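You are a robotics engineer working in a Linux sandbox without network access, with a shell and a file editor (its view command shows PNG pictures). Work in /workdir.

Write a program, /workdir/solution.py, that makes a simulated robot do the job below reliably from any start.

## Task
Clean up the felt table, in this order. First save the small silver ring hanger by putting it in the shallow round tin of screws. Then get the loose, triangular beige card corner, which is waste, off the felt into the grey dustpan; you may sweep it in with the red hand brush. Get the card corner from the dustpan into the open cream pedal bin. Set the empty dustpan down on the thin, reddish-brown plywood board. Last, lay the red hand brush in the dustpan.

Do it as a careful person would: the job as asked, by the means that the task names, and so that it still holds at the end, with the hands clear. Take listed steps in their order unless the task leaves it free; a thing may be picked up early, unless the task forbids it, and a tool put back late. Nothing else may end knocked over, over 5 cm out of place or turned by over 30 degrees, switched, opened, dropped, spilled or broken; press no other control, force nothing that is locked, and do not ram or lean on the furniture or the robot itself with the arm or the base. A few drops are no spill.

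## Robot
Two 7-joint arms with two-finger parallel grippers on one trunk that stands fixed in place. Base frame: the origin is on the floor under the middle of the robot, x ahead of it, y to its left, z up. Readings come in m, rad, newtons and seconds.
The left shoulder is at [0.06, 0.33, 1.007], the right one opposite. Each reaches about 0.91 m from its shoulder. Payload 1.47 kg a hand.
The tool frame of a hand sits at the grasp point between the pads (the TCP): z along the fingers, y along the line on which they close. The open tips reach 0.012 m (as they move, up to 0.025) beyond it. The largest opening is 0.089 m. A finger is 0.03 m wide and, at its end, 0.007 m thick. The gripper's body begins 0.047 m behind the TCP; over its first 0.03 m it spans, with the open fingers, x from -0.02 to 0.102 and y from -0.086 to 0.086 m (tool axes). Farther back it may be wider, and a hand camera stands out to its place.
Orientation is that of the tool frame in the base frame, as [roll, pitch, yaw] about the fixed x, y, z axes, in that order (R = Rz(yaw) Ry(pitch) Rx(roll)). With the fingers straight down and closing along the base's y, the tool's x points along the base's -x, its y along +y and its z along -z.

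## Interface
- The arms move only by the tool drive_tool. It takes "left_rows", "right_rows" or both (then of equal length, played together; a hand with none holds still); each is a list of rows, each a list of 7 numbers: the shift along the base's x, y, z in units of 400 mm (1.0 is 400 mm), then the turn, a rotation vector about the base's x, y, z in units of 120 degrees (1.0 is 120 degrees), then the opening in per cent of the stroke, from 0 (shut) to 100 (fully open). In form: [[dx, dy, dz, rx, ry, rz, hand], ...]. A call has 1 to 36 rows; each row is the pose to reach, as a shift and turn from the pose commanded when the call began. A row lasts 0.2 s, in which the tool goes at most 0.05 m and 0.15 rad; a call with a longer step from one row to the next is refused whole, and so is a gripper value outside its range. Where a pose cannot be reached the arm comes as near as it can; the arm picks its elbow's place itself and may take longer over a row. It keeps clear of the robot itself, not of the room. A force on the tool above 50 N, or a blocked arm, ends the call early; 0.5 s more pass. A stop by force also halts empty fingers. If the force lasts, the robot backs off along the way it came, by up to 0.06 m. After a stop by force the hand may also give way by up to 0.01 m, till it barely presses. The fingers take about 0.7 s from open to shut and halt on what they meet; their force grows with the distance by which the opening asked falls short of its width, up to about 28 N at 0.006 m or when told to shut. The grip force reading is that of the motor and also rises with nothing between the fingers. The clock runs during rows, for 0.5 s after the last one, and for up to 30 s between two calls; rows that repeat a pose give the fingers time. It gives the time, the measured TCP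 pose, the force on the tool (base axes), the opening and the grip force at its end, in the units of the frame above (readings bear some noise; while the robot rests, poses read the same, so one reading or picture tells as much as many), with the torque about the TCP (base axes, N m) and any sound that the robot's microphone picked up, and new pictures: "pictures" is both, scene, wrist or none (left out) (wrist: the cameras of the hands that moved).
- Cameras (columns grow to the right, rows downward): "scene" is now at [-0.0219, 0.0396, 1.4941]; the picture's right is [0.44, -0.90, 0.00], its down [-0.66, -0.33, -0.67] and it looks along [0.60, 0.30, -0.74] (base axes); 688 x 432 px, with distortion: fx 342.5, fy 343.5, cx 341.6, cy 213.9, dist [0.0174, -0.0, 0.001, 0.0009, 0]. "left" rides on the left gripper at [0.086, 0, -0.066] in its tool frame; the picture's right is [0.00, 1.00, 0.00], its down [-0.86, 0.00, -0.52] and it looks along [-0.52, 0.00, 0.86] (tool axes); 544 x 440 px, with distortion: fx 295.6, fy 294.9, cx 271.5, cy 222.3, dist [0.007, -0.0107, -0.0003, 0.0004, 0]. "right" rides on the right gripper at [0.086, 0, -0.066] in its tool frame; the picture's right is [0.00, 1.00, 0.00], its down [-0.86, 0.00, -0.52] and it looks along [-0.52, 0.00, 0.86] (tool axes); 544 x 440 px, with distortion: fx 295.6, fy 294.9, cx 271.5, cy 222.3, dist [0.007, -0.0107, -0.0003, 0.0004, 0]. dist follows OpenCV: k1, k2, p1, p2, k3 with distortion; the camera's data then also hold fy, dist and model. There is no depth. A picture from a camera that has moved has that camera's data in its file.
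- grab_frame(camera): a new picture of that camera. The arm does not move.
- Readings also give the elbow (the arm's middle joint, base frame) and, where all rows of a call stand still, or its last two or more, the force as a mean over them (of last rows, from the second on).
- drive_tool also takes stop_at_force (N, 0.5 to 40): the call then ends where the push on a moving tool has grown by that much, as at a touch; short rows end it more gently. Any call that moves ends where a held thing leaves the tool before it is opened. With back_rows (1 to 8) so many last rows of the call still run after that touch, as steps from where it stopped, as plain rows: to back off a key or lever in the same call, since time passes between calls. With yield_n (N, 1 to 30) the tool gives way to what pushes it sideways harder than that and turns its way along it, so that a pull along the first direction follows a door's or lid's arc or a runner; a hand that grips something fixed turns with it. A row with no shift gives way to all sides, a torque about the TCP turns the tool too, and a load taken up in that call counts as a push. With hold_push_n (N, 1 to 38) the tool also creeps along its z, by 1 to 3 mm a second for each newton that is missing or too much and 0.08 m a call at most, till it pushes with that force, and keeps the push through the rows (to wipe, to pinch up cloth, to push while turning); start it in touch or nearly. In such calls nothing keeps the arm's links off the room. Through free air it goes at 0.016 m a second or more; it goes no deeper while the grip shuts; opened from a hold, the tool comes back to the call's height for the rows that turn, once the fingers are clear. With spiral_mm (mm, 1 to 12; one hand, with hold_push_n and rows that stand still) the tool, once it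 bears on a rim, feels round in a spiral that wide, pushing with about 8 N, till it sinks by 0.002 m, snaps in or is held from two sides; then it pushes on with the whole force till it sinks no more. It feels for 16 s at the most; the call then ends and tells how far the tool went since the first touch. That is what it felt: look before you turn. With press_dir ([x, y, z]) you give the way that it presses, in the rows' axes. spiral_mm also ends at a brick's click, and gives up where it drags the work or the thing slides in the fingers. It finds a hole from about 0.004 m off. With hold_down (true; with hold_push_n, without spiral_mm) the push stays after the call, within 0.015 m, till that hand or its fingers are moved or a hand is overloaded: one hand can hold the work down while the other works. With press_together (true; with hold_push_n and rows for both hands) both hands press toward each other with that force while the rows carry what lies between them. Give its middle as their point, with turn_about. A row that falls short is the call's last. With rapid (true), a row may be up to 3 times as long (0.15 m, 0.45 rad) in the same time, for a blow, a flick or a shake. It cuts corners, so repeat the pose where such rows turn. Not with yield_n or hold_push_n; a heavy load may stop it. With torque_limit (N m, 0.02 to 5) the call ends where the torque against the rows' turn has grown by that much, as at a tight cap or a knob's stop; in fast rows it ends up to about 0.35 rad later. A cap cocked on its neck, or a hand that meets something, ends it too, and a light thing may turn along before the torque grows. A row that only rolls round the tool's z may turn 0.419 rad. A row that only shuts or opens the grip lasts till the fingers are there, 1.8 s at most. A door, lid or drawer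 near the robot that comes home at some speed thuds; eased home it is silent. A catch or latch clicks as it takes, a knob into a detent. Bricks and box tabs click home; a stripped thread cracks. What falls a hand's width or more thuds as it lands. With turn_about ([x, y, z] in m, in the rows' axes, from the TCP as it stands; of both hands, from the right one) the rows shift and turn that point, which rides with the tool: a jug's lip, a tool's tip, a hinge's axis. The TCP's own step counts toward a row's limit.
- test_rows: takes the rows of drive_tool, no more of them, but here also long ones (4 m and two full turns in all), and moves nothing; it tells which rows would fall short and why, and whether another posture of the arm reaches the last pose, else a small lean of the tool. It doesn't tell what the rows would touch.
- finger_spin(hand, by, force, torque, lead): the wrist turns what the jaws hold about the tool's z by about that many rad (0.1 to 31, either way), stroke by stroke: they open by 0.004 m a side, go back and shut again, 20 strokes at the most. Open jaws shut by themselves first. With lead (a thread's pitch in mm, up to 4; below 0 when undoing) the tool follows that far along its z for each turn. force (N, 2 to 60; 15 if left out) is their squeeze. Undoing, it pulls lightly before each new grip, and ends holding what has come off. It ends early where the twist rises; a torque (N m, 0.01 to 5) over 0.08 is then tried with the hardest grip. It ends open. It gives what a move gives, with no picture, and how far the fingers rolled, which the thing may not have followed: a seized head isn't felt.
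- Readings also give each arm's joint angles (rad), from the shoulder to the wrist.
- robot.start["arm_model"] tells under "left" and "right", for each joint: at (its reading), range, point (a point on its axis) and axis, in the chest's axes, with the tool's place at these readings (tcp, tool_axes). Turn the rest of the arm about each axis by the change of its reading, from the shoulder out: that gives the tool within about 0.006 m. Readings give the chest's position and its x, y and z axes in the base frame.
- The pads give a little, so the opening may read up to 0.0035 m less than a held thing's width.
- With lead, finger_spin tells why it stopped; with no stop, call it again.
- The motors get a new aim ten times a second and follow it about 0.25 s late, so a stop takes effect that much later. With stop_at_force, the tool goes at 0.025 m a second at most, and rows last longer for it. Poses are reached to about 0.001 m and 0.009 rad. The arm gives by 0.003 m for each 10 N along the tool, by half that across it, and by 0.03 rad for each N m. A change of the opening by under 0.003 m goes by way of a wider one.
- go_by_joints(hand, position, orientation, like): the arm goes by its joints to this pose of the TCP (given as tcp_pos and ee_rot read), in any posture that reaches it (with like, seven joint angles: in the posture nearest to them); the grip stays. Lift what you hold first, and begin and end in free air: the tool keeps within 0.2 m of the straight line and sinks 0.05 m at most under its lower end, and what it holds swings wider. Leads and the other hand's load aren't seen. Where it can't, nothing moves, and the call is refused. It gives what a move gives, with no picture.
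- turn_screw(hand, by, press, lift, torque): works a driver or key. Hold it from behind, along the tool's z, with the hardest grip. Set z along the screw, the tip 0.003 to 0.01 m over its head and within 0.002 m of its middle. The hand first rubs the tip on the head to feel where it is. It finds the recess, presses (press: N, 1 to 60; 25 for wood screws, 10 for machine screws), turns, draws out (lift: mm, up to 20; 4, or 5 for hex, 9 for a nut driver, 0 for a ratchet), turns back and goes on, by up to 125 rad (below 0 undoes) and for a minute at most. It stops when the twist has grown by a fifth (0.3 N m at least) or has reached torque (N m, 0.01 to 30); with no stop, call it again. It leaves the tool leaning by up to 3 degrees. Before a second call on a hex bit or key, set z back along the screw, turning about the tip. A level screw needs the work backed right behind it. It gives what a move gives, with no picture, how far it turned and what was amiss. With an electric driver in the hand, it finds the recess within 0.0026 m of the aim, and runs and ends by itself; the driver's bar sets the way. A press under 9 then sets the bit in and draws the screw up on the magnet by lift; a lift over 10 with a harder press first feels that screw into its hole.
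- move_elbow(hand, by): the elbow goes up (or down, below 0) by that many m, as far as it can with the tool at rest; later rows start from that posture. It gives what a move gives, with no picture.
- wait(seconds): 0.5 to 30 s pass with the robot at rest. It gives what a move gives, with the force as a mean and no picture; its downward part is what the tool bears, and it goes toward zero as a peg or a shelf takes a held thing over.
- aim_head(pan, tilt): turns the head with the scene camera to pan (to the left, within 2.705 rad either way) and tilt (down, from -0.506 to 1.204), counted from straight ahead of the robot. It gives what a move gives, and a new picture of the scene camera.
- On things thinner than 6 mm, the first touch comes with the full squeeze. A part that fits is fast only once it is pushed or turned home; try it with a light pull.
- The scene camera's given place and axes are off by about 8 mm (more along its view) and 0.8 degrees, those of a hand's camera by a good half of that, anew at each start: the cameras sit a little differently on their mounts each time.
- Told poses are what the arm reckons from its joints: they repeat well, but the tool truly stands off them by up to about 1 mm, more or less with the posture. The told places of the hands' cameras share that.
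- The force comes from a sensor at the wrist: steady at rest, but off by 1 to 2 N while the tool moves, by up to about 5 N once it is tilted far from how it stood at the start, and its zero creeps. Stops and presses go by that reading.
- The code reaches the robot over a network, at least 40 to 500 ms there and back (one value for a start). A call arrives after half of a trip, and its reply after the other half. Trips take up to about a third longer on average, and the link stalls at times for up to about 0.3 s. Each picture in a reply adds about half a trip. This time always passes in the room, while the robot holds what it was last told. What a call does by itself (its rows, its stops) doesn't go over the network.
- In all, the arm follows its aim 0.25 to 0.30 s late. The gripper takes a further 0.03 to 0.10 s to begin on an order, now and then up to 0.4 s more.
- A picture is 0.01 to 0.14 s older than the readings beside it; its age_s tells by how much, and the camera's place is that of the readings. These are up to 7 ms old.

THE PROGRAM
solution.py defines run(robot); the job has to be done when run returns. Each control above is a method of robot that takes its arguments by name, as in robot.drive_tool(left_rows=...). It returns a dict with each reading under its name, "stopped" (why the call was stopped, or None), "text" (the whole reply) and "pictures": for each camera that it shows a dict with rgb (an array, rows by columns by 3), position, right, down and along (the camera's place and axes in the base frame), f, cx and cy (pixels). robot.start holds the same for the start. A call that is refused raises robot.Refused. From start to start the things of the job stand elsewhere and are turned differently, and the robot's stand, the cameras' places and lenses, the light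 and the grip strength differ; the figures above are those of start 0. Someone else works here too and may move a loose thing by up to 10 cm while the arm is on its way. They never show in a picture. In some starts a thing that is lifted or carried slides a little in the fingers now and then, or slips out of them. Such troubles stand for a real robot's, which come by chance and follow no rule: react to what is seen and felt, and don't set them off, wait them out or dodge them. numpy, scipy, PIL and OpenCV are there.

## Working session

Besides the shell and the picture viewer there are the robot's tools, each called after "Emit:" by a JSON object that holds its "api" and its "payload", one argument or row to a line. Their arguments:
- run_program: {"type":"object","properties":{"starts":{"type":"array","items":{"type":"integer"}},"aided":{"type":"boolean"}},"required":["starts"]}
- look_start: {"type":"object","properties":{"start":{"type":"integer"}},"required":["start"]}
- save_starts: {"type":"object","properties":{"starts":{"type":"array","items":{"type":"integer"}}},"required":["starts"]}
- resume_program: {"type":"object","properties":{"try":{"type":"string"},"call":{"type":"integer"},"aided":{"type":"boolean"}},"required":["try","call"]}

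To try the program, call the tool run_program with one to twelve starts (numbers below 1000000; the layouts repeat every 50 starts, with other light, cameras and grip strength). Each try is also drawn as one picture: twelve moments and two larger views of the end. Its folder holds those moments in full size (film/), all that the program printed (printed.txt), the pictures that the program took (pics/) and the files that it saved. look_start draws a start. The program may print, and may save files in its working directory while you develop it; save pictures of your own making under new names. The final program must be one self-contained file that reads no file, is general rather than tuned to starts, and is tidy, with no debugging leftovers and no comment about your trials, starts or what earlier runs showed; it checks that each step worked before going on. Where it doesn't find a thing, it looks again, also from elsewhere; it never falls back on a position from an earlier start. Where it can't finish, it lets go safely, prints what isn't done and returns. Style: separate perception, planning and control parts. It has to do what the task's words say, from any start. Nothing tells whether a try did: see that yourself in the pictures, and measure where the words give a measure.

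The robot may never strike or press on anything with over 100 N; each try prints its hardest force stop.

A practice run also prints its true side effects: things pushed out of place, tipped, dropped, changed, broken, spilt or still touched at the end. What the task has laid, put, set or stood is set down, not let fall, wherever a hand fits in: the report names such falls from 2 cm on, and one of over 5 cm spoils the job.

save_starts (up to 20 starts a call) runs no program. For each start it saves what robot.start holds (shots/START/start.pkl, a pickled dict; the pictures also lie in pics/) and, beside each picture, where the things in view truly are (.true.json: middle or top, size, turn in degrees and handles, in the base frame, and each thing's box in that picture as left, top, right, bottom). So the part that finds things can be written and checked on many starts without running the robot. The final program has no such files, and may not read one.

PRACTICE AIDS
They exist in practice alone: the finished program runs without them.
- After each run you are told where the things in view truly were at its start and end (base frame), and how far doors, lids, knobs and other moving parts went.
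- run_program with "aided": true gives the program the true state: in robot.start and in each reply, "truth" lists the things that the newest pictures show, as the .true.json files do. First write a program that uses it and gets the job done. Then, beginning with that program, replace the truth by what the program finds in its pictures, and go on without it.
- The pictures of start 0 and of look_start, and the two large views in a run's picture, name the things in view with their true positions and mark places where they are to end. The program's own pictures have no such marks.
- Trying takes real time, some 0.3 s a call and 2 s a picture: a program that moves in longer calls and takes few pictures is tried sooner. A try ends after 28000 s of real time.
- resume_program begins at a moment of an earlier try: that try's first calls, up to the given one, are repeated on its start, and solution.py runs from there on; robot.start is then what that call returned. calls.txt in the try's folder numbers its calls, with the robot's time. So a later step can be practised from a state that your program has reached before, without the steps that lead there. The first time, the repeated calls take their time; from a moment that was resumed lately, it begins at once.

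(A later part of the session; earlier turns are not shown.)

```bash
cd /workdir && cat dev/src/50_plan.py dev/src/55_goals.py
```

```text
# ======================================================================================
# Planning: free space and paths
# ======================================================================================

Wall = namedtuple("Wall", "normal offset")
Load = namedtuple("Load", "shape pose")

LINK_MARGIN = 0.008
TRAVEL_MARGIN = 0.03
CLUTTER_HEIGHT = 0.045
GRAZE = 0.003
AMPLE = 0.08


def pair_gaps(a, a_radii, b, b_radii):
    """The gaps between every ball of one set and every ball of another."""
    square = ((a * a).sum(-1)[..., :, None] + (b * b).sum(-1)[..., None, :]
              - 2 * a @ np.swapaxes(b, -1, -2))
    return np.sqrt(np.maximum(square, 0)) - a_radii[:, None] - b_radii


def polyline(corners, step=0.03, turn_step=0.12):
    """Evenly spaced poses along a chain of poses, both ends included."""
    return corners[:1] + [pose for a, b in zip(corners, corners[1:])
                          for pose in line_of_poses(a, b, step, turn_step)]


class Room:
    """What one arm, with its opening and its load, has to keep clear of."""

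    def __init__(self, hand, things, walls, other_arm, opening, load=None):
        self.hand, self.things, self.walls, self.load = hand, things, walls, load
        self.other_arm = other_arm
        self.hand_balls = self.tool_balls = hand_balls(opening)
        if load:
            skin = load.pose.place(load.shape.skin)
            self.tool_balls = np.vstack([self.hand_balls, np.column_stack([skin, np.zeros(len(skin))])])

    def distance(self, points, floor=TABLE):
        flat = points.reshape(-1, 3)
        off_mast = flat - HEAD
        off_mast[:, 2] = np.maximum(off_mast[:, 2], 0)
        least = np.minimum.reduce([flat[:, 2] - floor, norm(off_mast) - 0.05, norm(flat - HEAD) - 0.14]
                                  + [wall.offset - flat @ wall.normal for wall in self.walls])
        for shape, pose in self.things:
            local = pose.local(flat)
            near = box_distance(local, shape.lows.min(0), shape.highs.max(0)) < 0.07 + AMPLE
            least[near] = np.minimum(least[near], shape.distance(local[near]))
        return least.reshape(points.shape[:-1])

    def tool_gaps(self, poses):
        """The free space round each ball of the hand and its load, at each of some tool poses."""
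        centres = np.array([pose.place(self.tool_balls[:, :3]) for pose in poses])
        return self.distance(centres) - self.tool_balls[:, 3]

    def tool_fits(self, poses, taking):
        """Whether the tool is free all along a line; a thing to be taken may touch what it lies by."""
        gaps = self.tool_gaps(poses)
        if taking:
            load = slice(len(self.hand_balls), None)
            gaps[:, load] -= np.clip(gaps[0, load].min(), -0.012, 0)
        return gaps.min() > -GRAZE

    def arm_clearance(self, joints, floor=TABLE):
        """The free space round the arm's links, and between the tool and the robot."""
        centres, radii, link = arm_balls(self.hand, joints, self.tool_balls)
        gaps = pair_gaps(centres, radii, *self.other_arm).min(-1) - 0.015
        links = (link > 0) & (link < 6)
        gaps[..., links] = np.minimum(gaps[..., links], self.distance(centres[..., links, :], floor)
                                      - radii[links] - LINK_MARGIN)
        for near, far in ((link <= 1, link >= 4), ((link == 2) | (link == 3), link == 6)):
            own = pair_gaps(centres[..., far, :], radii[far], centres[..., near, :], radii[near])
            gaps[..., far] = np.minimum(gaps[..., far], own.min(-1) + 0.005)
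        return np.minimum(gaps[..., link > 0].min(-1), AMPLE)

    def travel_clearance(self, joints):
        """The free space on a move by the joints, above any clutter and with a large load level."""
        floor = TABLE + CLUTTER_HEIGHT
        tcp, axes = tool_pose(self.hand, joints)
        centres = tcp[..., None, :] + self.tool_balls[:, :3] @ np.swapaxes(axes, -1, -2)
        clearance = np.minimum(self.arm_clearance(joints, floor),
                               (self.distance(centres, floor) - self.tool_balls[:, 3]).min(-1))
        if self.load and self.load.shape.radius > 0.1:
            clearance = np.minimum(clearance, 0.5 * ((axes @ self.load.pose.R)[..., 2, 2] - 0.75))
        return clearance

    def along(self, joints, poses):
        """The arm's clearance along a line of poses from each of some postures, and where each ends.

        The clearance is below zero for a posture in which the line cannot be followed.
        """
        track, miss = follow(self.hand, joints, poses)
        followed = (miss < 0.002) & (joint_room(track).min(1) > 0.1)
        return np.where(followed, self.arm_clearance(track).min(1), -1.0), track[:, -1]


class Router:
    """Finds a path in joint space between two postures."""

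    def __init__(self, room, start, goal, margin, rng):
        self.room, self.margin, self.rng = room, margin, rng
        self.ends = np.array([start, goal])
        self.end_clearance = room.travel_clearance(self.ends)

    def slack(self, joints):
        """Clearance beyond what is needed; less is needed close to a cramped end of the path."""
        from_ends = abs(joints[:, None] - self.ends).max(-1)
        need = (self.end_clearance - 0.004 + 0.03 * from_ends).min(1)
        return self.room.travel_clearance(joints) - np.minimum(need, self.margin)

    def free(self, a, b):
        way = np.linspace(a, b, int(abs(b - a).sum() / 0.08) + 3)
        tcp = tool_pose(self.room.hand, way).p
        chord = np.linspace(tcp[0], tcp[-1], len(way))
        if norm(tcp - chord).max() > 0.17 or tcp[:, 2].min() < min(tcp[0, 2], tcp[-1, 2]) - 0.04:
            return False
        return self.slack(way[2::6]).min() > 0 and self.slack(way).min() > 0

    def samples(self, count, spread):
        start, goal = self.ends
        joints = start + self.rng.random((count, 1)) * (goal - start)
        scale = spread * self.rng.random((count, 1)) * [1.0, 0.8, 1.0, 0.8, 0.7, 0.7, 0.4]
        joints = joints + self.rng.normal(size=(count, 7)) * scale
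        joints = joints[(joint_room(joints) > 0.3) & (tool_pose(self.room.hand, joints).p[:, 0] > -0.05)]
        return joints[self.slack(joints) > 0.01]

    def path(self):
        """The postures to pass, the goal last; None if no path is found."""
        start, goal = self.ends
        if self.free(start, goal):
            return [goal]
        trees = [[(start, None)], [(goal, None)]]
        for spread in (0.7, 1.2, 1.2, 1.8, 1.8):
            nodes = self.samples(250, spread)
            for node in nodes[np.argsort(norm(nodes - start) + norm(nodes - goal))][:70]:
                links = [self.attach(tree, node) for tree in trees]
                if all(links):
                    return self.shortened(self.branch(links[0])[::-1] + self.branch(links[1])[1:])
        return None

    def attach(self, tree, node):
        nearest = sorted(tree[1:], key=lambda entry: norm(entry[0] - node))[:2]
        for parent in [tree[0]] + nearest:
            if self.free(parent[0], node):
                tree.append((node, parent))
                return tree[-1]
        return None

    @staticmethod
    def branch(entry):
        nodes = []
        while entry:
            node, entry = entry
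            nodes.append(node)
        return nodes

    def shortened(self, nodes):
        kept, at = [], 0
        while at < len(nodes) - 1:
            at = next((k for k in range(len(nodes) - 1, at + 1, -1) if self.free(nodes[at], nodes[k])), at + 1)
            kept.append(nodes[at])
        return kept


# ======================================================================================
# Planning: taking and setting down
# ======================================================================================

# The tool's pose in the thing's frame, before and after the jaws shut.
Grasp = namedtuple("Grasp", "pose held width opening cost")
# A line into a tool pose, with the postures in which it can be entered and what each costs.
Access = namedtuple("Access", "line entries costs")
Goal = namedtuple("Goal", "pose cost")
# One end of a transfer: the line and the posture chosen for it.
Visit = namedtuple("Visit", "line entry")
Transfer = namedtuple("Transfer", "hand shape grasp pick goal cost")

FINGER_ROOM = 0.026
TIP_GAP = 0.001
LIFT = 0.115


@lru_cache(maxsize=None)
def grasps_of(shape):
    """The ways to take a thing, the surest first."""
    found = []
    lean_cost = 0.6 if shape.radius > 0.06 else 4 if shape.radius > 0.03 else 30
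    for (point, width, cost), degrees, skew, flip in product(shape.grips, shape.leans, shape.skews, (0, np.pi)):
        lean, skew = np.radians(degrees), np.radians(skew)
        axes = rot_z(flip) @ FINGERS_DOWN @ rot_y(lean)
        lowest = tip_reach(width) * np.cos(lean) + 0.015 * abs(np.sin(lean)) + TIP_GAP
        tcp = point - np.clip((lowest - point[2]) / np.cos(lean), 0.006, 0.02) * axes[:, 2]
        held = Pose(np.append(tcp[:2], max(tcp[2], lowest)), axes)
        pose = Pose(point + rot_z(skew) @ (held.p - point), rot_z(skew) @ axes)
        opening = min(width + min(width, FINGER_ROOM) + 0.06 * abs(skew), FULL_OPENING)
        balls = hand_balls(opening)
        gaps = np.append(shape.distance(pose.place(balls[:, :3])) - balls[:, 3],
                         shape.distance(held.place(PALM_BALLS[:, :3])) - PALM_BALLS[:, 3])
        if gaps.min() > -0.002:
            cost += lean_cost * lean ** 2 + (0.4 + 2.5 * abs(skew) if skew else 0)
            found.append(Grasp(pose, held, width, opening, cost))
    return sorted(found, key=lambda grasp: grasp.cost)


def spread_out(joints, count):
    """The first postures of a list that differ clearly from each other."""
    kept = []
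    for posture in joints:
        if len(kept) < count and all(abs(posture - other).max() > 0.25 for other in kept):
            kept.append(posture)
    return np.array(kept)


def cramp_cost(clearance):
    return 1.5 * np.clip(1 - clearance / 0.045, 0, 1) ** 2


def travel_cost(start, end):
    return 0.08 * (abs(end - start) * [1, 1, 1, 1, 1, 1, 0.4]).sum(-1)


def posture_cost(hand, joints):
    """Dislikes joints near their stops, and an elbow that is low or behind the shoulder."""
    elbow = link_frames(hand, joints)[2][0] - SHOULDER[hand]
    return (2.0 * np.maximum(0.5 - joint_room(joints), 0) + 1.0 * np.maximum(0.15 - elbow[..., 2], 0)
            + 2.0 * np.maximum(-elbow[..., 0], 0))


def other_hand(hand):
    return HANDS[hand == "left"]


class Planner:
    """Chooses hands, grasps and postures for a given state of the table and the arms."""

    def __init__(self, things, walls, joints):
        self.things, self.walls, self.joints = things, walls, joints

    def room(self, hand, opening, load=None, other_yields=False):
        """The room for one arm; the other arm counts as it stands, unless it will make way."""
        other = other_hand(hand)
        centres, radii, link = arm_balls(other, self.joints[other], np.vstack([PALM_BALLS, (0, 0, -.03, .09)]))
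        other_arm = (centres[link == 0], radii[link == 0] + 0.06) if other_yields else (centres, radii)
        things = [thing for name, thing in self.things.items() if not (load and name == load.shape.name)]
        return Room(hand, things, self.walls, other_arm, opening, load)

    def ways_out(self, hand, pose):
        """Lines on which the tool may leave a pose, with what each costs."""
        inward = unit((SHOULDER[hand] - pose.p) * [1, 1, 0])
        off_bin = unit((pose.p - self.things["bin"].pose.p) * [1, 1, 0])
        round_bin = np.cross(UP, inward) * np.sign(np.cross(UP, inward) @ off_bin)
        yield [pose, pose.raised(LIFT)], 0.0
        for side in (0.06 * inward, 0.07 * round_bin, 0.05 * inward + 0.12 * round_bin):
            yield [pose, pose.raised(0.045), pose.raised(LIFT).shifted(side)], 0.1 + norm(side)

    def access(self, room, pose, taking=False):
        """The best line to a tool pose; None if the pose is out of reach."""
        hand = room.hand
        if norm(pose.p - SHOULDER[hand]) > 0.906:
            return None
        joints = postures(hand, pose)
        if not len(joints) or not room.tool_fits([pose], taking):
            return None
        joints = joints[::len(joints) // 90 + 1]
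        clear = room.arm_clearance(joints)
        rank = np.argsort(posture_cost(hand, joints) + cramp_cost(clear))
        joints = spread_out(joints[rank[clear[rank] > 0]], 10)
        best = None
        for corners, cost in self.ways_out(hand, pose) if len(joints) else ():
            if not room.tool_fits(polyline(corners, 0.015), taking):
                continue
            clear, entries = room.along(joints, polyline(corners, 0.04))
            at_entry = room.travel_clearance(entries)
            ok = (clear > 0) & (joint_room(entries) > 0.22) & (at_entry > 0.003)
            costs = cost + posture_cost(hand, entries) + cramp_cost(clear) + cramp_cost(at_entry)
            if ok.any() and (best is None or costs[ok].min() < best.costs.min()):
                best = Access(corners[::-1], entries[ok], costs[ok])
            if ok.any() and np.minimum(clear, at_entry)[ok].max() > 0.03:
                break
        return best

    def best_goal(self, room, goals, starts, start_costs, limit=np.inf):
        """The cheapest goal for the room's load: cost, goal, the start posture's index, visit."""
        best, reached = None, 0
        for goal in goals:
            if goal.cost + start_costs.min() + 0.2 > limit or reached >= 20:
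                break
            way = self.access(room, goal.pose @ room.load.pose.inverse())
            if way:
                reached += 1
                total = start_costs[:, None] + way.costs + goal.cost + travel_cost(starts[:, None], way.entries)
                i, j = np.unravel_index(total.argmin(), total.shape)
                if total[i, j] < limit:
                    limit, best = total[i, j], (total[i, j], goal, i, Visit(way.line, way.entries[j]))
        return best

    def transfer(self, thing, goals, limit=np.inf):
        """The best way for one hand to take a thing to one of its goals; None if there is none."""
        best = None
        for grasp, hand in product(grasps_of(thing.shape), HANDS):
            if grasp.cost + goals[0].cost + 0.4 > limit:
                break
            room = self.room(hand, grasp.opening, Load(thing.shape, grasp.held.inverse()), True)
            way = self.access(room, thing.pose @ grasp.pose, taking=True)
            if way:
                costs = grasp.cost + way.costs + 0.5 * travel_cost(self.joints[hand], way.entries)
                found = self.best_goal(room, goals, way.entries, costs, limit)
                if found:
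                    limit, goal, i, _ = found
                    best = Transfer(hand, thing.shape, grasp, Visit(way.line, way.entries[i]), goal, limit)
        return best

    def relay(self, thing, goals, spots, limit):
        """A transfer to one of some spots from which a second one reaches the goals."""
        spots = list(spots)
        for _ in range(8):
            first = self.transfer(thing, spots, limit - 1.5) if spots else None
            if not first:
                return None
            moved = Thing(thing.shape, first.goal.pose)
            later = Planner({**self.things, thing.shape.name: moved}, self.walls, self.joints)
            if later.transfer(moved, goals, min(limit - first.cost, goals[0].cost + 5)):
                return first
            spots = [spot for spot in spots if norm(spot.pose.p - moved.pose.p) > 0.07
                     or abs(wrap(spot.pose.yaw - moved.pose.yaw)) > 0.7]
        return None

    def rest(self, hand):
        """A posture in which an arm is drawn in, high and well to its own side."""
        room, side = self.room(hand, FULL_OPENING), 1 if hand == "left" else -1
        best = (np.inf, None)
        for angle, radius, height in product((1.0, 0.5, 0.0), (0.2, 0.28), (1.25, 1.38)):
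            place = SHOULDER[hand] * [1, 1, 0] + radius * heading(side * angle) + height * UP
            for yaw in side * angle + turns(4):
                joints = postures(hand, Pose(place, rot_z(yaw) @ FINGERS_DOWN), 16)
                if len(joints):
                    costs = (0.6 * (1 - angle) + posture_cost(hand, joints) + travel_cost(self.joints[hand], joints)
                             + 3 * cramp_cost(room.travel_clearance(joints) - 0.02))
                    best = min(best, (costs.min(), joints[costs.argmin()]), key=lambda entry: entry[0])
        return best[1]


# ======================================================================================
# Planning: where things are to go
# ======================================================================================

def by_cost(goals):
    return sorted(goals, key=lambda goal: goal.cost)


def tilted_goals(shape, middles, tilts, tilt_cost):
    """Goals that bring the middle of a thing to given points, at any turn and some tilt."""
    goals = []
    for (middle, cost), tilt in product(middles, np.radians(tilts)):
        for toward, yaw in product(turns(8), turns(6)) if tilt else product([0], turns(12)):
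            axes = rot_z(toward) @ rot_y(tilt) @ rot_z(yaw - toward)
            place = middle + 0.5 * shape.radius * np.sin(tilt) * UP - axes @ shape.middle
            goals.append(Goal(Pose(place, axes), cost + tilt_cost * tilt ** 2))
    return by_cost(goals)


def goals_in_tin(shape, tin):
    """Poses of the hanger just above the screws."""
    return tilted_goals(shape, [(tin.pose.place((0, 0, 0.0125 + shape.middle[2])), 0)], (0, 15), 8.0)


def goals_in_bin(shape, bin_):
    """Poses of the card in the bin's mouth, on the side away from the lid."""
    spots = [(0, -0.025, -0.03, 0), (0, -0.03, 0.015, 0.5)]
    middles = [(bin_.pose.place((x, y, BIN_HEIGHT + z)), cost) for x, y, z, cost in spots]
    return tilted_goals(shape, middles, (0, 25, 50, 70), 0.5)


def card_goals_in_pan(shape, pan):
    spots = [(0.05, 0, 0), (0.075, 0, 0.3), (0.06, 0.04, 0.4), (0.06, -0.04, 0.4)]
    middles = [(pan.pose.place((x, y, PAN_FLOOR + shape.middle[2])), cost) for x, y, cost in spots]
    return tilted_goals(shape, middles, (0,), 0)


def goals_on_board(shape, board):
    """Poses of the dustpan with its whole body on the board, the nearer to the middle the better."""
    goals = []
    body = box(*PAN_BODY.T.ravel(), 0, 0)
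    for yaw in turns(24):
        spread = (body @ rot_z(yaw).T)[:, :2]
        low, high = -BOARD_HALF - spread.min(0) + 0.008, BOARD_HALF - spread.max(0) - 0.008
        if (low > high + 0.002).any():
            continue
        inset = np.minimum(0.012, (high - low) / 2)
        ideal = np.clip(0, low + inset, high - inset)
        places = [np.clip(ideal + step, low, high) for step in [0, *ring(0.035, 0, 6)[:, :2]]]
        for place in np.unique(np.round(places, 3), axis=0):
            pose = Pose.flat(*place, yaw, BOARD_TOP)
            overhang = max(0, (abs(pose.place(shape.corners)[:, :2]) - BOARD_HALF).max())
            edge = np.minimum(place - low, high - place).min()
            goals.append(Goal(board.pose @ pose, 12 * norm(place) + 8 * overhang + 40 * max(0, 0.012 - edge)))
    return by_cost(goals)


@lru_cache(maxsize=None)
def brush_places(shape):
    """Poses in the pan's frame with the brush's head on the floor, clear of the walls and the handle."""
    points = np.vstack([np.linspace(part.points[:, None], part.points[None], 11).reshape(-1, 3)
                        for part in shape.parts])
    points = np.unique(np.round(points / 0.004) * 0.004, axis=0)
    goals = []
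    for yaw in turns(24):
        turned, head = (p @ rot_z(yaw).T + PAN_FLOOR * UP for p in (points, shape.parts[2].points))
        fitting = []
        for x, y in product(np.arange(0.02, 0.111, 0.015), np.arange(-0.06, 0.061, 0.015)):
            place = (x, y, 0) - rot_z(yaw) @ (shape.middle * [1, 1, 0])
            low, high = (head + place).min(0), (head + place).max(0)
            room = min(low[0] + 0.034, 0.16 - high[0], low[1] + 0.1185, 0.1185 - high[1])
            if room > 0.009:
                cost = 12 * np.hypot(x - 0.04, y) + 50 * max(0, 0.02 - room) + 10 * max(0, high[0] - 0.128)
                fitting.append(Goal(Pose.flat(*place[:2], yaw, PAN_FLOOR), cost))
        clear = (goal for goal in by_cost(fitting) if box_distance(
            (turned + goal.pose.p * [1, 1, 0])[:, None], PAN.lows[2:], PAN.highs[2:]).min() > 0.003)
        goals += islice(clear, 2)
    return by_cost(goals)


def brush_goals_in_pan(shape, pan):
    return [Goal(pan.pose @ goal.pose, goal.cost) for goal in brush_places(shape)]
```

```bash
cd /workdir && cat dev/src/60_control.py dev/aided_lib.py dev/aided_run.py dev/common.py dev/mk.sh
```

```text
# ======================================================================================
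# Control
# ======================================================================================

class Mishap(Trouble):
    """Something went otherwise than planned; the step can be tried again."""


class Arms:
    """Gives the robot its orders and keeps its latest readings."""

    def __init__(self, robot):
        self.robot, self.readings = robot, dict(robot.start)
        self.opening = {hand: self.width(hand) for hand in HANDS}

    def call(self, control, **arguments):
        reply = getattr(self.robot, control)(**arguments)
        self.readings.update(reply)
        return reply

    def joints(self, hand):
        return np.array(self.readings[f"{hand}_joint angles"])

    def pose(self, hand):
        return Pose(np.array(self.readings[f"{hand}_tcp_pos"]),
                    Rotation.from_euler("xyz", self.readings[f"{hand}_ee_rot"]).as_matrix())

    def width(self, hand):
        return self.readings[f"{hand}_gripper_width"]

    def balls(self):
        """Centres and radii of balls round both arms as they stand."""
        arms = [arm_balls(hand, self.joints(hand), hand_balls(self.width(hand))) for hand in HANDS]
        return np.vstack([arm[0] for arm in arms]), np.concatenate([arm[1] for arm in arms])

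    def play(self, hand, rows, **options):
        """Play rows of (shift, turn, opening); True if nothing stopped them."""
        scaled = [[*(shift / 0.4), *(spin / np.radians(120)), min(100.0, 100 * opening / FULL_OPENING)]
                  for shift, spin, opening in rows]
        return not self.call("drive_tool", **{f"{hand}_rows": scaled}, pictures="none", **options)["stopped"]

    def drive(self, hand, corners, step=0.022, **options):
        """Take the tool along straight lines through some poses; True if nothing stopped it."""
        poses = polyline([self.pose(hand), *corners], step, 0.09)[1:]
        for first in range(0, len(poses), 36):
            start = self.pose(hand)
            rows = [(pose.p - start.p, start.turn_to(pose), self.opening[hand]) for pose in poses[first:first + 36]]
            if not self.play(hand, rows, **options):
                return False
        return True

    def set_opening(self, hand, opening, steps=1):
        openings = np.linspace(self.width(hand), opening, steps + 1)[1:]
        self.opening[hand] = opening
        self.play(hand, [(np.zeros(3), np.zeros(3), max(value, 0.0)) for value in openings])

    def go(self, hand, joints):
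        """Move by the joints; False if the robot finds no way there."""
        pose = tool_pose(hand, joints)
        try:
            reply = self.call("go_by_joints", hand=hand, position=pose.p.tolist(), like=joints.tolist(),
                              orientation=Rotation.from_matrix(pose.R).as_euler("xyz").tolist())
        except self.robot.Refused:
            return False
        if reply["stopped"]:
            raise Mishap("a move was stopped on its way")
        return True

    def match_elbow(self, hand, joints):
        """Bring the elbow to the height that it has in a posture."""
        rise = link_frames(hand, joints)[2][0][2] - link_frames(hand, self.joints(hand))[2][0][2]
        if abs(rise) > 0.005:
            self.call("move_elbow", hand=hand, by=float(rise))


class Handler:
    """Takes things and sets them down, looking again at every stage."""

    HOVER = 0.04

    def __init__(self, arms, eyes):
        self.arms, self.eyes = arms, eyes
        self.hand, self.load, self.held_width = None, None, 0.0
        self.rng = np.random.default_rng(0)

    def planner(self):
        return Planner(self.eyes.things, self.eyes.walls, {hand: self.arms.joints(hand) for hand in HANDS})

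    def room(self, hand):
        load = self.load if hand == self.hand else None
        return self.planner().room(hand, self.arms.width(hand) + (0.02 if load else 0), load)

    def travel(self, hand, goal):
        """Go to a posture by the joints, round everything that is in the way."""
        margin = TRAVEL_MARGIN
        for _ in range(8):
            router = Router(self.room(hand), self.arms.joints(hand), goal, margin, self.rng)
            path = router.path()
            if path is None:
                margin /= 2
                if margin < 0.005:
                    break
            elif self.pass_through(hand, router, path):
                return
        raise Mishap("no free way for the arm")

    def pass_through(self, hand, router, path):
        """Follow a path for as long as the arm keeps to it; True at its end."""
        for k, node in enumerate(path):
            here = self.arms.joints(hand)
            if k and not router.free(here, node):
                return False
            if not (self.arms.go(hand, node) or self.arms.go(hand, (here + node) / 2) and self.arms.go(hand, node)):
                return False
            self.check_load()
        return True

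    def use(self, hand):
        """Make a hand the working one, with the other arm out of its way."""
        if hand != self.hand:
            self.rest(other_hand(hand))
            self.hand = hand

    def rest(self, hand):
        self.travel(hand, self.planner().rest(hand))

    def check_load(self):
        if self.load and self.arms.width(self.hand) < 0.45 * self.held_width:
            name, self.load = self.load.shape.name, None
            self.eyes.lose(name)
            raise Mishap(f"the {name} slipped out of the fingers")

    def line_is_free(self, room, line, taking):
        """Whether the arm, as it stands, can take the tool along a line."""
        corners = [self.arms.pose(self.hand), *line]
        clearance = room.along(self.arms.joints(self.hand)[None], polyline(corners, 0.03))[0][0]
        return clearance > -GRAZE and room.tool_fits(polyline(corners, 0.015)[::-1], taking)

    def enter(self, visit, room, taking):
        """Go to the outer end of a line, in a posture in which the line is free."""
        self.travel(self.hand, visit.entry)
        if not self.line_is_free(room, visit.line, taking):
            self.arms.match_elbow(self.hand, visit.entry)

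    def leave(self, line):
        """Back out along a line from wherever the tool stands on it."""
        here = self.arms.pose(self.hand)
        self.arms.drive(self.hand, [pose for pose in line[::-1] if pose.p[2] > here.p[2] + 0.002] or [line[0]])

    def take(self, plan):
        """Pick up a thing as planned."""
        hand, grasp, line = plan.hand, plan.grasp, plan.pick.line
        shape = plan.shape
        load = Load(shape, grasp.held.inverse())
        self.use(hand)
        self.arms.set_opening(hand, grasp.opening)
        self.enter(plan.pick, self.planner().room(hand, grasp.opening, load), True)
        try:
            for hovering in (False, True):
                if not self.eyes.check(hand, shape.name) or self.eyes.things[shape.name].shape is not shape:
                    raise Mishap(f"the {shape.name} is not where it was")
                line = moved_line(line, self.eyes.things[shape.name].pose @ grasp.pose)
                rest = line[-1:] if hovering else line[1:-1] + [line[-1].raised(self.HOVER), line[-1]]
                if not self.line_is_free(self.planner().room(hand, grasp.opening, load), rest, True):
                    raise Mishap(f"the way to the {shape.name} is not free")
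                if not hovering and not self.arms.drive(hand, rest[:-1]):
                    raise Mishap("the hand met something")
            self.arms.drive(hand, [line[-1].raised(self.HOVER - 0.008), line[-1]], stop_at_force=4)
            if norm(self.arms.pose(hand).p - line[-1].p) > 0.004:
                raise Mishap(f"the hand did not get down to the {shape.name}")
            self.arms.set_opening(hand, 0.0, steps=2 + int(60 * grasp.opening))
            self.held_width = self.arms.width(hand)
            if not 0.5 * grasp.width < self.held_width < grasp.width + 0.012:
                self.arms.set_opening(hand, grasp.opening)
                raise Mishap(f"the fingers did not get hold of the {shape.name}")
        except Mishap:
            self.leave(line)
            raise
        self.load = load
        self.leave(line)
        self.check_load()

    def put(self, target, goals_for, touch):
        """Take the load to the best of its goals, and let go of it there."""
        for _ in range(5):
            room = self.room(self.hand)
            seen = self.eyes.things[target]
            found = self.planner().best_goal(room, goals_for(self.load.shape, seen),
                                             self.arms.joints(self.hand)[None], np.zeros(1))
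            if not found:
                raise Mishap(f"the {target} is out of reach")
            _, goal, _, visit = found
            self.enter(visit, room, False)
            if self.lower(target, seen.pose.inverse() @ goal.pose, visit.line, touch):
                return
        raise Mishap(f"no way to set the {self.load.shape.name} down")

    def lower(self, target, goal, line, touch):
        """Go down a line to a goal given in the target's frame, and let go; False if that cannot be done."""
        hand = self.hand
        for hovering in (False, True):
            found = self.eyes.check(hand, target, self.load)
            self.load = self.eyes.in_hand(hand, self.load)
            self.check_load()
            aim = self.eyes.things[target].pose @ goal @ self.load.pose.inverse()
            free = found and norm(aim.p - line[-1].p) < 0.035
            if free:
                line = moved_line(line, aim)
                rest = line[-1:] if hovering else line[1:-1] + [line[-1].raised(self.HOVER), line[-1]]
                free = self.line_is_free(self.room(hand), rest, False)
            if not free or not hovering and not self.arms.drive(hand, rest[:-1]):
                self.leave(line)
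                return False
        self.arms.drive(hand, [line[-1].raised(self.HOVER - 0.008), line[-1].raised(-0.006 if touch else 0)],
                        stop_at_force=touch or 3)
        self.check_load()
        self.let_go()
        self.leave(line)
        return True

    def let_go(self):
        shape, pose = self.load.shape, self.arms.pose(self.hand) @ self.load.pose
        self.load = None
        self.arms.set_opening(self.hand, self.held_width + min(self.held_width, 0.02), steps=3)
        self.eyes.expect(shape, pose)


def moved_line(line, end):
    """A line shifted and turned to a new end; a large change is a mishap."""
    if norm(end.p - line[-1].p) > 0.035 or norm(line[-1].turn_to(end)) > 0.6:
        raise Mishap("something has moved")
    return [Pose(pose.p + end.p - line[-1].p, end.R) for pose in line]


NAMES={'picture hanger':'hanger','screw tin':'tin','card corner':'card','dustpan':'dustpan','pedal bin':'bin','plywood backing board':'board','hand brush':'brush'}
np.set_printoptions(precision=3,suppress=True,linewidth=220)
class Eyes:
    def __init__(s,arms):
        s.arms=arms;s.things={};s.read(arms.readings)
        pan=s.things['dustpan'].pose;n=-pan.R[:,0];n=n*np.cos(0.13)-UP*np.sin(0.13);s.walls=[Wall(n,pan.place((-(0.85-0.288),0,0))@n)]
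    def read(s,r,skip=None):
        seen=[]
        for t in r.get('truth',[]):
            n=NAMES.get(t['name'])
            if n and n!=skip:
                z=t['foot_top_z'][0];z=0.8 if z<0.8015 else z
                s.things[n]=Thing(STANCES[n][0],Pose.flat(*t['centre'][:2],np.radians(t['yaw']+(135 if n=='card' else 0)),z));seen.append(n)
        return seen
    def check(s,hand,name,load=None):
        s.read(s.arms.call('grab_frame',camera=hand),load and load.shape.name);return True
    def in_hand(s,hand,load): return load
    def lose(s,name): pass
    def expect(s,shape,pose): s.things[shape.name]=Thing(shape,pose)
    def head(s,p):
        d=p-HEAD;s.read(s.arms.call('aim_head',pan=float(bearing(d)),tilt=float(min(1.2,np.arctan2(-d[2],norm(d[:2]))))))
_call=Arms.call;LAST={}
def call(self,control,**a):
    try: r=_call(self,control,**a)
    except self.robot.Refused as e: print('REFUSED',control,e);raise
    h=a.get('hand') or ('left' if 'left_rows' in a else 'right' if 'right_rows' in a else None);o='%6.1f %s '%(r.get('time',0),control[:5])
    if h: o+='%s p%s w%.4f F%s M%s '%(h[0],self.pose(h).p,self.width(h),r[h+'_wrist_force'],r[h+'_moment'])
    if 'like' in a: o+='dq%s '%(self.joints(h)-a['like']).round(2)
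    if r.get('stopped'): o+='STOP '+r['stopped'][:110]
    snd=[l for l in r.get('text','').split('\n') if 'sound' in l.lower() or 'thud' in l.lower()]
    if snd: o+=' SOUND %s'%snd
    for t in r.get('truth',[]):
        n=NAMES.get(t['name'])
        if n:
            v=(*t['centre'],t['yaw'],t['tilt'])
            if n in LAST and (norm(np.array(v[:3])-LAST[n][:3])>0.002 or abs(v[3]-LAST[n][3])>1.5 or abs(v[4]-LAST[n][4])>1.5):
                o+=' [%s %s'%(n,v)
                if h: o+=' rel%s'%self.pose(h).local(v[:3])
                o+=']';LAST[n]=v
            LAST.setdefault(n,v)
    print(o,flush=True);return r
Arms.call=call
def run(robot):
    arms=Arms(robot);eyes=Eyes(arms);H=Handler(arms,eyes)
    for name,target,gf,touch in (('hanger','tin',goals_in_tin,0),('card','dustpan',card_goals_in_pan,3),('card','bin',goals_in_bin,0),('dustpan','board',goals_on_board,6),('brush','dustpan',brush_goals_in_pan,6)):
        for attempt in range(4):
            print('=====',name,target,attempt)
            try:
                if not H.load:
                    if name not in eyes.things: print('not seen');break
                    th=eyes.things[name];plan=H.planner().transfer(th,gf(th.shape,eyes.things[target]))
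                    if not plan: print('no plan');break
                    print('plan',plan.hand,'%.1f'%plan.cost,plan.grasp.held.p,'lean %.0f skew %.0f'%(np.degrees(np.arccos(-plan.grasp.pose.R[2,2])),np.degrees(norm(plan.grasp.pose.turn_to(plan.grasp.held)))))
                    H.take(plan);eyes.check(H.hand,name,H.load)
                H.put(target,gf,touch);eyes.check(H.hand,name)
                if target in ('tin','bin'): eyes.things.pop(name,None)
                break
            except Mishap as e:
                print('MISHAP',e);eyes.head(eyes.things[name].pose.p*[1,1,0]+0.8*UP)
    H.rest(H.hand)
import pickle,json,glob,os
import numpy as np
def load(s):
    d=pickle.load(open(f'/workdir/shots/{s}/start.pkl','rb'))
    T={}
    for c in ('scene','left','right'):
        for t in json.load(open(f'/workdir/shots/{s}/pics/000_{c}.true.json'))['things']: T[t['name']]=t
    return d,T
def starts(): return sorted(int(os.path.basename(p)) for p in glob.glob('/workdir/shots/*'))
import cv2
def proj(p,X):
    X=np.asarray(X,float);d=X-p['position'];z=d@p['along'];x=d@p['right']/z;y=d@p['down']/z;k=p['dist'];r2=x*x+y*y;f=1+k[0]*r2+k[1]*r2*r2
    u=p['f']*(x*f+2*k[2]*x*y+k[3]*(r2+2*x*x))+p['cx'];v=p['fy']*(y*f+k[2]*(r2+2*y*y)+2*k[3]*x*y)+p['cy']
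    bad=(z<0.02)|(r2>2.5)
    return np.stack([np.where(bad,-99,u),np.where(bad,-99,v)],-1)
def ray(p,uv):
    K=np.array([[p['f'],0,p['cx']],[0,p['fy'],p['cy']],[0,0,1]]);n=cv2.undistortPoints(np.array(uv,float).reshape(-1,1,2),K,np.array(p['dist'],float)).reshape(-1,2)
    return n[:,:1]*p['right']+n[:,1:]*p['down']+p['along']
def onz(p,uv,z):
    r=ray(p,uv);return p['position']+r*((z-p['position'][2])/r[:,2])[:,None]
def tri(obs):
    A=np.zeros((3,3));b=np.zeros(3)
    for p,uv in obs:
        r=ray(p,[uv])[0];r/=np.linalg.norm(r);M=np.eye(3)-np.outer(r,r);A+=M;b+=M@p['position']
    X=np.linalg.solve(A,b);return X,[float(np.linalg.norm(proj(p,X)-uv).round(1)) for p,uv in obs]
def ortho(p,x0,x1,y0,y1,res,z=0.8,grid=0.1):
    xs=np.arange(x1,x0,-res);ys=np.arange(y1,y0,-res);X=np.stack(np.broadcast_arrays(xs[:,None],ys[None],z),-1);uv=proj(p,X).astype(np.float32)
    im=cv2.remap(p['rgb'],uv[...,0],uv[...,1],cv2.INTER_LINEAR)
    if grid:
        for x in np.arange(np.ceil(x0/grid)*grid,x1,grid):
            r=int(round((x1-x)/res));im[max(r,0):r+1,::3]=(0,255,255);cv2.putText(im,'%.2f'%x,(0,r),0,0.35,(255,255,0))
        for y in np.arange(np.ceil(y0/grid)*grid,y1,grid):
            c=int(round((y1-y)/res));im[::3,max(c,0):c+1]=(0,255,255);cv2.putText(im,'%.2f'%y,(c,10),0,0.35,(255,255,0))
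    return im
def loadpic(f):
    p=json.load(open(f[:-4]+'.json'));p={k:(np.array(v) if isinstance(v,list) else v) for k,v in p.items()};p['rgb']=cv2.imread(f)[...,::-1].copy();return p
def src():
    return ''.join(open(f).read() for f in sorted(glob.glob('/workdir/dev/src/*.py')))
def module():
    import types,sys
    open('/tmp/sol_mod.py','w').write(src());m=types.ModuleType('sol');exec(compile(src(),'/tmp/sol_mod.py','exec'),m.__dict__);return m
def balls_of(S,r):
    C=[];R=[]
    if 'left_joint angles' not in r:
        c,p=list(r['pictures'].items())[0]
        if c=='scene': return np.zeros((0,3)),np.zeros(0)
        tool=S.Pose(p['position'],np.stack([p['right'],p['down'],p['along']],1))@S.HAND_CAMERA.inverse();b=S.hand_balls(0.089)
        return tool.place(b[:,:3]),b[:,3]*1.1+0.003
    for h in S.HANDS:
        c,rr,_=S.arm_balls(h,np.array(r[h+'_joint angles']),S.hand_balls(r[h+'_gripper_width']));C.append(c);R.append(rr)
    return np.vstack(C),np.concatenate(R)*1.1+0.003
NAMES={'picture hanger':'hanger','screw tin':'tin','card corner':'card','dustpan':'dustpan','pedal bin':'bin','plywood backing board':'board','hand brush':'brush'}
def truth_things(S,T):
    out={}
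    for k,n in NAMES.items():
        if k in T:
            t=T[k];yaw=np.radians(t['yaw']+(135 if n=='card' else 0))
            out[n]=S.Thing(S.STANCES[n][0],S.Pose.flat(*t['centre'][:2],yaw))
    return out
def truth_wall(S,things):
    pan=things['dustpan'].pose;n=-pan.R[:,0];n=n*np.cos(0.13)-S.UP*np.sin(0.13)
    foot=pan.place((-(0.85-0.288),0,0));return [S.Wall(n,foot@n)]
#!/bin/bash
# usage: mk.sh seconds file...
s=$1; shift
( cat "$@"; echo; echo "WATCHDOG_S = $s"; cat /workdir/dev/watchdog.py ) > /workdir/solution.py
python3 -m py_compile /workdir/solution.py
```

```bash
cd /workdir && cat dev/watchdog.py dev/exp7.py dev/mont.py dev/tplan.py dev/topview.py dev/tgeo.py dev/tcal.py; nproc; free -g; ls runs
```

```text
import threading as _th, os as _os, sys as _sys
_inner_run = run
def run(robot):
    def _die():
        print('WATCHDOG: too long'); _sys.stdout.flush(); _os._exit(3)
    _t = _th.Timer(WATCHDOG_S, _die); _t.daemon = True; _t.start()
    try:
        _inner_run(robot)
    finally:
        _t.cancel()
import pickle
def run(robot):
    Arms.call=_call
    arms=Arms(robot);eyes=Eyes(arms);H=Handler(arms,eyes);h='left';rng=np.random.default_rng(int(1000*arms.joints(h)[0]));log=[]
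    q0=arms.joints(h);H.use(h)
    def go(q):
        a=arms.joints(h);t=arms.readings['time']
        try: ok=arms.go(h,q)
        except Mishap: ok=None
        log.append((a,q,arms.joints(h),arms.readings['time']-t,ok));pickle.dump((log,arms.joints('right')),open('log.pkl','wb'))
        print(len(log),ok,'%.1f'%log[-1][3],(arms.joints(h)-q).round(2) if abs(arms.joints(h)-q).max()>.2 else '',flush=True)
    bad=np.array([1.47,-0.46,-0.55,1.7,1.06,0.84,-1.46])
    go(bad)
    for n in range(110):
        room=H.room(h);a=arms.joints(h)
        Q=a+rng.normal(size=(400,7))*[.6,.4,.6,.5,.8,.7,.8]-0.25*(a-np.array([.6,0,0,1.8,0,1.2,0]));P=tool_pose(h,Q).p
        Q=Q[(joint_room(Q)>.25)&(P[:,0]>.1)&(P[:,2]>1.0)&(P[:,1]<.45)];Q=Q[room.travel_clearance(Q)>.04]
        for q in Q[:30]:
            if Router(room,a,q,.03,rng).free(a,q): go(q);break
import sys,glob
from PIL import Image,ImageDraw
def mont(files,out,cols=3,scale=1.0,labels=None):
    ims=[Image.open(f).convert('RGB') if isinstance(f,str) else Image.fromarray(f) for f in files]
    w=int(max(i.width for i in ims)*scale);h=int(max(i.height for i in ims)*scale)
    W=Image.new('RGB',(w*cols,h*((len(ims)+cols-1)//cols)))
    for k,i in enumerate(ims):
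        i=i.resize((int(i.width*scale),int(i.height*scale)),Image.LANCZOS if scale<1 else Image.BICUBIC)
        l=labels[k] if labels else (files[k].split('/')[-1] if isinstance(files[k],str) else str(k))
        ImageDraw.Draw(i).text((3,3),str(l),fill=(255,255,0))
        W.paste(i,(w*(k%cols),h*(k//cols)))
    W.save(out)
if __name__=='__main__':
    mont(sys.argv[4:],sys.argv[1],int(sys.argv[2]),float(sys.argv[3]))
import sys,time; sys.path.insert(0,'/workdir/dev')
from common import *
S=module();np.set_printoptions(precision=2,suppress=True,linewidth=200)
for s in map(int,sys.argv[1:]):
    d,T=load(s);th=truth_things(S,T);W=truth_wall(S,th);J={h:np.array(d[h+'_joint angles']) for h in S.HANDS}
    out='%2d '%s
    for name,target,gf in (('hanger','tin',S.goals_in_tin),('card','dustpan',S.card_goals_in_pan),('card','bin',S.goals_in_bin),('dustpan','board',S.goals_on_board),('brush','dustpan',S.brush_goals_in_pan)):
        if name not in th: continue
        t=time.time();P=S.Planner(th,W,J);G=gf(th[name].shape,th[target]);x=P.transfer(th[name],G)
        if x is None: out+='| %s NONE %.1fs'%(name[:4],time.time()-t);pose=G[0].pose
        else:
            pose=x.goal.pose;out+='| %s %s c%.1f g%.1f l%2d'%(name[:4],x.hand[0],x.cost,x.goal.cost,round(np.degrees(np.arccos(-x.grasp.pose.R[2,2]))))
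            if name=='brush': out+=' x%.2f s%d'%(x.grasp.held.p[0],round(np.degrees(S.norm(x.grasp.pose.turn_to(x.grasp.held)))))
            out+=' %.0fs'%(time.time()-t)
        if target in('tin','bin'): del th[name]
        else: th[name]=S.Thing(th[name].shape,pose)
    print(out,flush=True)
import numpy as np,cv2
COL={'steel':(200,200,220),'card':(230,190,120),'grey':(150,150,150),'dark':(70,70,70),'red':(220,30,30),'bristle':(120,110,70),'wood':(150,80,40),'cream':(230,230,200)}
def top(S,things,walls=(),arms=(),lo=(-0.15,-0.45),hi=(1.15,1.05),res=0.003):
    im=np.full((int((hi[0]-lo[0])/res),int((hi[1]-lo[1])/res),3),30,np.uint8)
    px=lambda P:np.round(np.stack([(hi[1]-P[...,1])/res,(hi[0]-P[...,0])/res],-1)).astype(np.int32)
    parts=[(t.pose.place(p.points),p.colour) for t in things.values() for p in t.shape.parts]
    for P,c in sorted(parts,key=lambda a:a[0][:,2].max()): cv2.fillConvexPoly(im,cv2.convexHull(px(P)),COL[c])
    for w in walls:
        n=w.normal[:2];p=n*(w.offset-0.8*w.normal[2])/(n@n);t=np.array([-n[1],n[0]]);cv2.line(im,tuple(px(p-3*t).tolist()),tuple(px(p+3*t).tolist()),(230,180,0),2)
    for h in S.HANDS:
        cv2.circle(im,tuple(px(S.SHOULDER[h]).tolist()),int(.896/res),(0,120,255),1);cv2.circle(im,tuple(px(S.SHOULDER[h]).tolist()),int(.064/res),(255,255,255),1)
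    for h,q,tb in arms:
        c,r,_=S.arm_balls(h,q,tb)
        for a,b in zip(c,r): cv2.circle(im,tuple(px(a).tolist()),max(1,int(b/res)),(0,255,int(np.clip((a[2]-.8)*500,0,255))),1)
    return im
import sys,time; sys.path.insert(0,'/workdir/dev')
from common import *; from mont import mont
S=module();np.set_printoptions(precision=4,suppress=True,linewidth=200)
def views(s,run):
    d,T=load(s);L=[d]+pickle.load(open(f'runs/{run}/log.pkl','rb'));M=S.Mounts();V=[]
    for r in L:
        for c,p in r['pictures'].items():
            v=S.View(c,p,M,balls_of(S,r));M.add(v);V.append(v)
    return V,T
def rect(v,pose,axes,fixed,lo,hi,res=0.0005,grid=0.02):
    "picture rectified on a plane of the thing's frame"
    a=np.arange(lo[0],hi[0],res);b=np.arange(hi[1],lo[1],-res);P=np.full((len(b),len(a),3),float(fixed));P[...,axes[0]]=a[None];P[...,axes[1]]=b[:,None]
    im=np.clip(v.sample(v.rgb,pose.place(P))*1.4,0,255).astype(np.uint8)
    for t in np.arange(-0.4,0.7,grid):
        c=int(round((t-lo[0])/res));r=int(round((hi[1]-t)/res))
        if 0<=c<im.shape[1]: im[::5,c]=(0,255,255);cv2.putText(im,'%d'%round(t*1000),(c,im.shape[0]-3),0,0.33,(255,255,0))
        if 0<=r<im.shape[0]: im[r,::5]=(0,255,255);cv2.putText(im,'%d'%round(t*1000),(0,r),0,0.33,(255,255,0))
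    return im
def tp(t): return S.Pose.flat(*t['centre'][:2],np.radians(t['yaw']))
if __name__=='__main__':
    V,T=views(1,'004_start1');pan=tp(T['dustpan'])
    mont([rect(V[10],pan,(0,1),0.003,(-.19,-.14),(.19,.14)),rect(V[10],pan,(0,1),0.056,(-.19,-.14),(.19,.14)),rect(V[11],pan,(0,1),0.056,(-.19,-.14),(.19,.14)),rect(V[12],pan,(0,1),0.056,(-.19,-.14),(.19,.14)),
      rect(V[11],pan,(0,2),-0.1225,(-.19,-.02),(.19,.1)),rect(V[15],pan,(1,2),-0.05,(-.14,-.02),(.14,.1))],'view/a.png',2,1)
    V,T=views(13,'008_start13');br=tp(T['hand brush'])
    mont([rect(V[11],br,(0,2),0,(-.16,-.02),(.16,.1)),rect(V[11],br,(0,2),-0.016,(-.16,-.02),(.16,.1)),rect(V[12],br,(0,1),0.07,(-.16,-.06),(.16,.06)),rect(V[13],br,(0,1),0.07,(-.16,-.06),(.16,.06))],'view/b.png',2,1.3)
import sys,time; sys.path.insert(0,'/workdir/dev')
from common import *; from mont import mont
S=module();np.set_printoptions(precision=4,suppress=True,linewidth=200)
d,T=load(1);L=[d]+pickle.load(open('runs/004_start1/log.pkl','rb'))
M=S.Mounts();V=[]
for r in L:
    for c,p in r['pictures'].items():
        v=S.View(c,p,M,balls_of(S,r));t=time.time();n=len(M.ties);M.add(v);V.append(v)
        print(c,round(time.time()-t,2),[len(x[0][1]) for x in M.ties[n:]],(M.errors*1000).round(1).ravel())
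offs=M.offset
for tie in M.ties:
    a,b=(S.meet_plane(v.pose,r,0.8) for v,r in tie);print(tie[0][0].camera,tie[1][0].camera,len(a),np.median(S.norm(a-b)).round(4),end=' | ')
ims=[]
for v in V:
    im=v.rgb.copy();im[~v.free]=im[~v.free]//2+np.uint8([0,0,100])
    for n,sz in (('plywood backing board',(0.195,0.145)),('card corner',(0.027,0.027)),('dustpan',(0.1715,0.1225))):
        t=T[n];P=S.Pose.flat(*t['centre'][:2],np.radians(t['yaw']),0.804 if n[0]!='c' else 0.827).place([[a*sz[0],b*sz[1],0] for a,b in((1,1),(1,-1),(-1,-1),(-1,1))])
        if (v.pose.local(P)[:,2]>0.05).all(): cv2.polylines(im,[np.round(v.project(P)*8).astype(np.int32)],True,(0,255,0),1,cv2.LINE_AA,3)
    ims.append(im)
mont([ims[k] for k in (0,1,2,3,10,12)],'view/a.png',3,0.9)
pickle.dump(M.errors,open('dev/err1.pkl','wb'))
2
               total        used        free      shared  buff/cache   available
Mem:               3           0           3           0           0           3
Swap:              0           0           0
003_start1
004_start1
005_start18
006_start18
007_start18
008_start13
009_start1
010_start4
011_start14
011_start4
```

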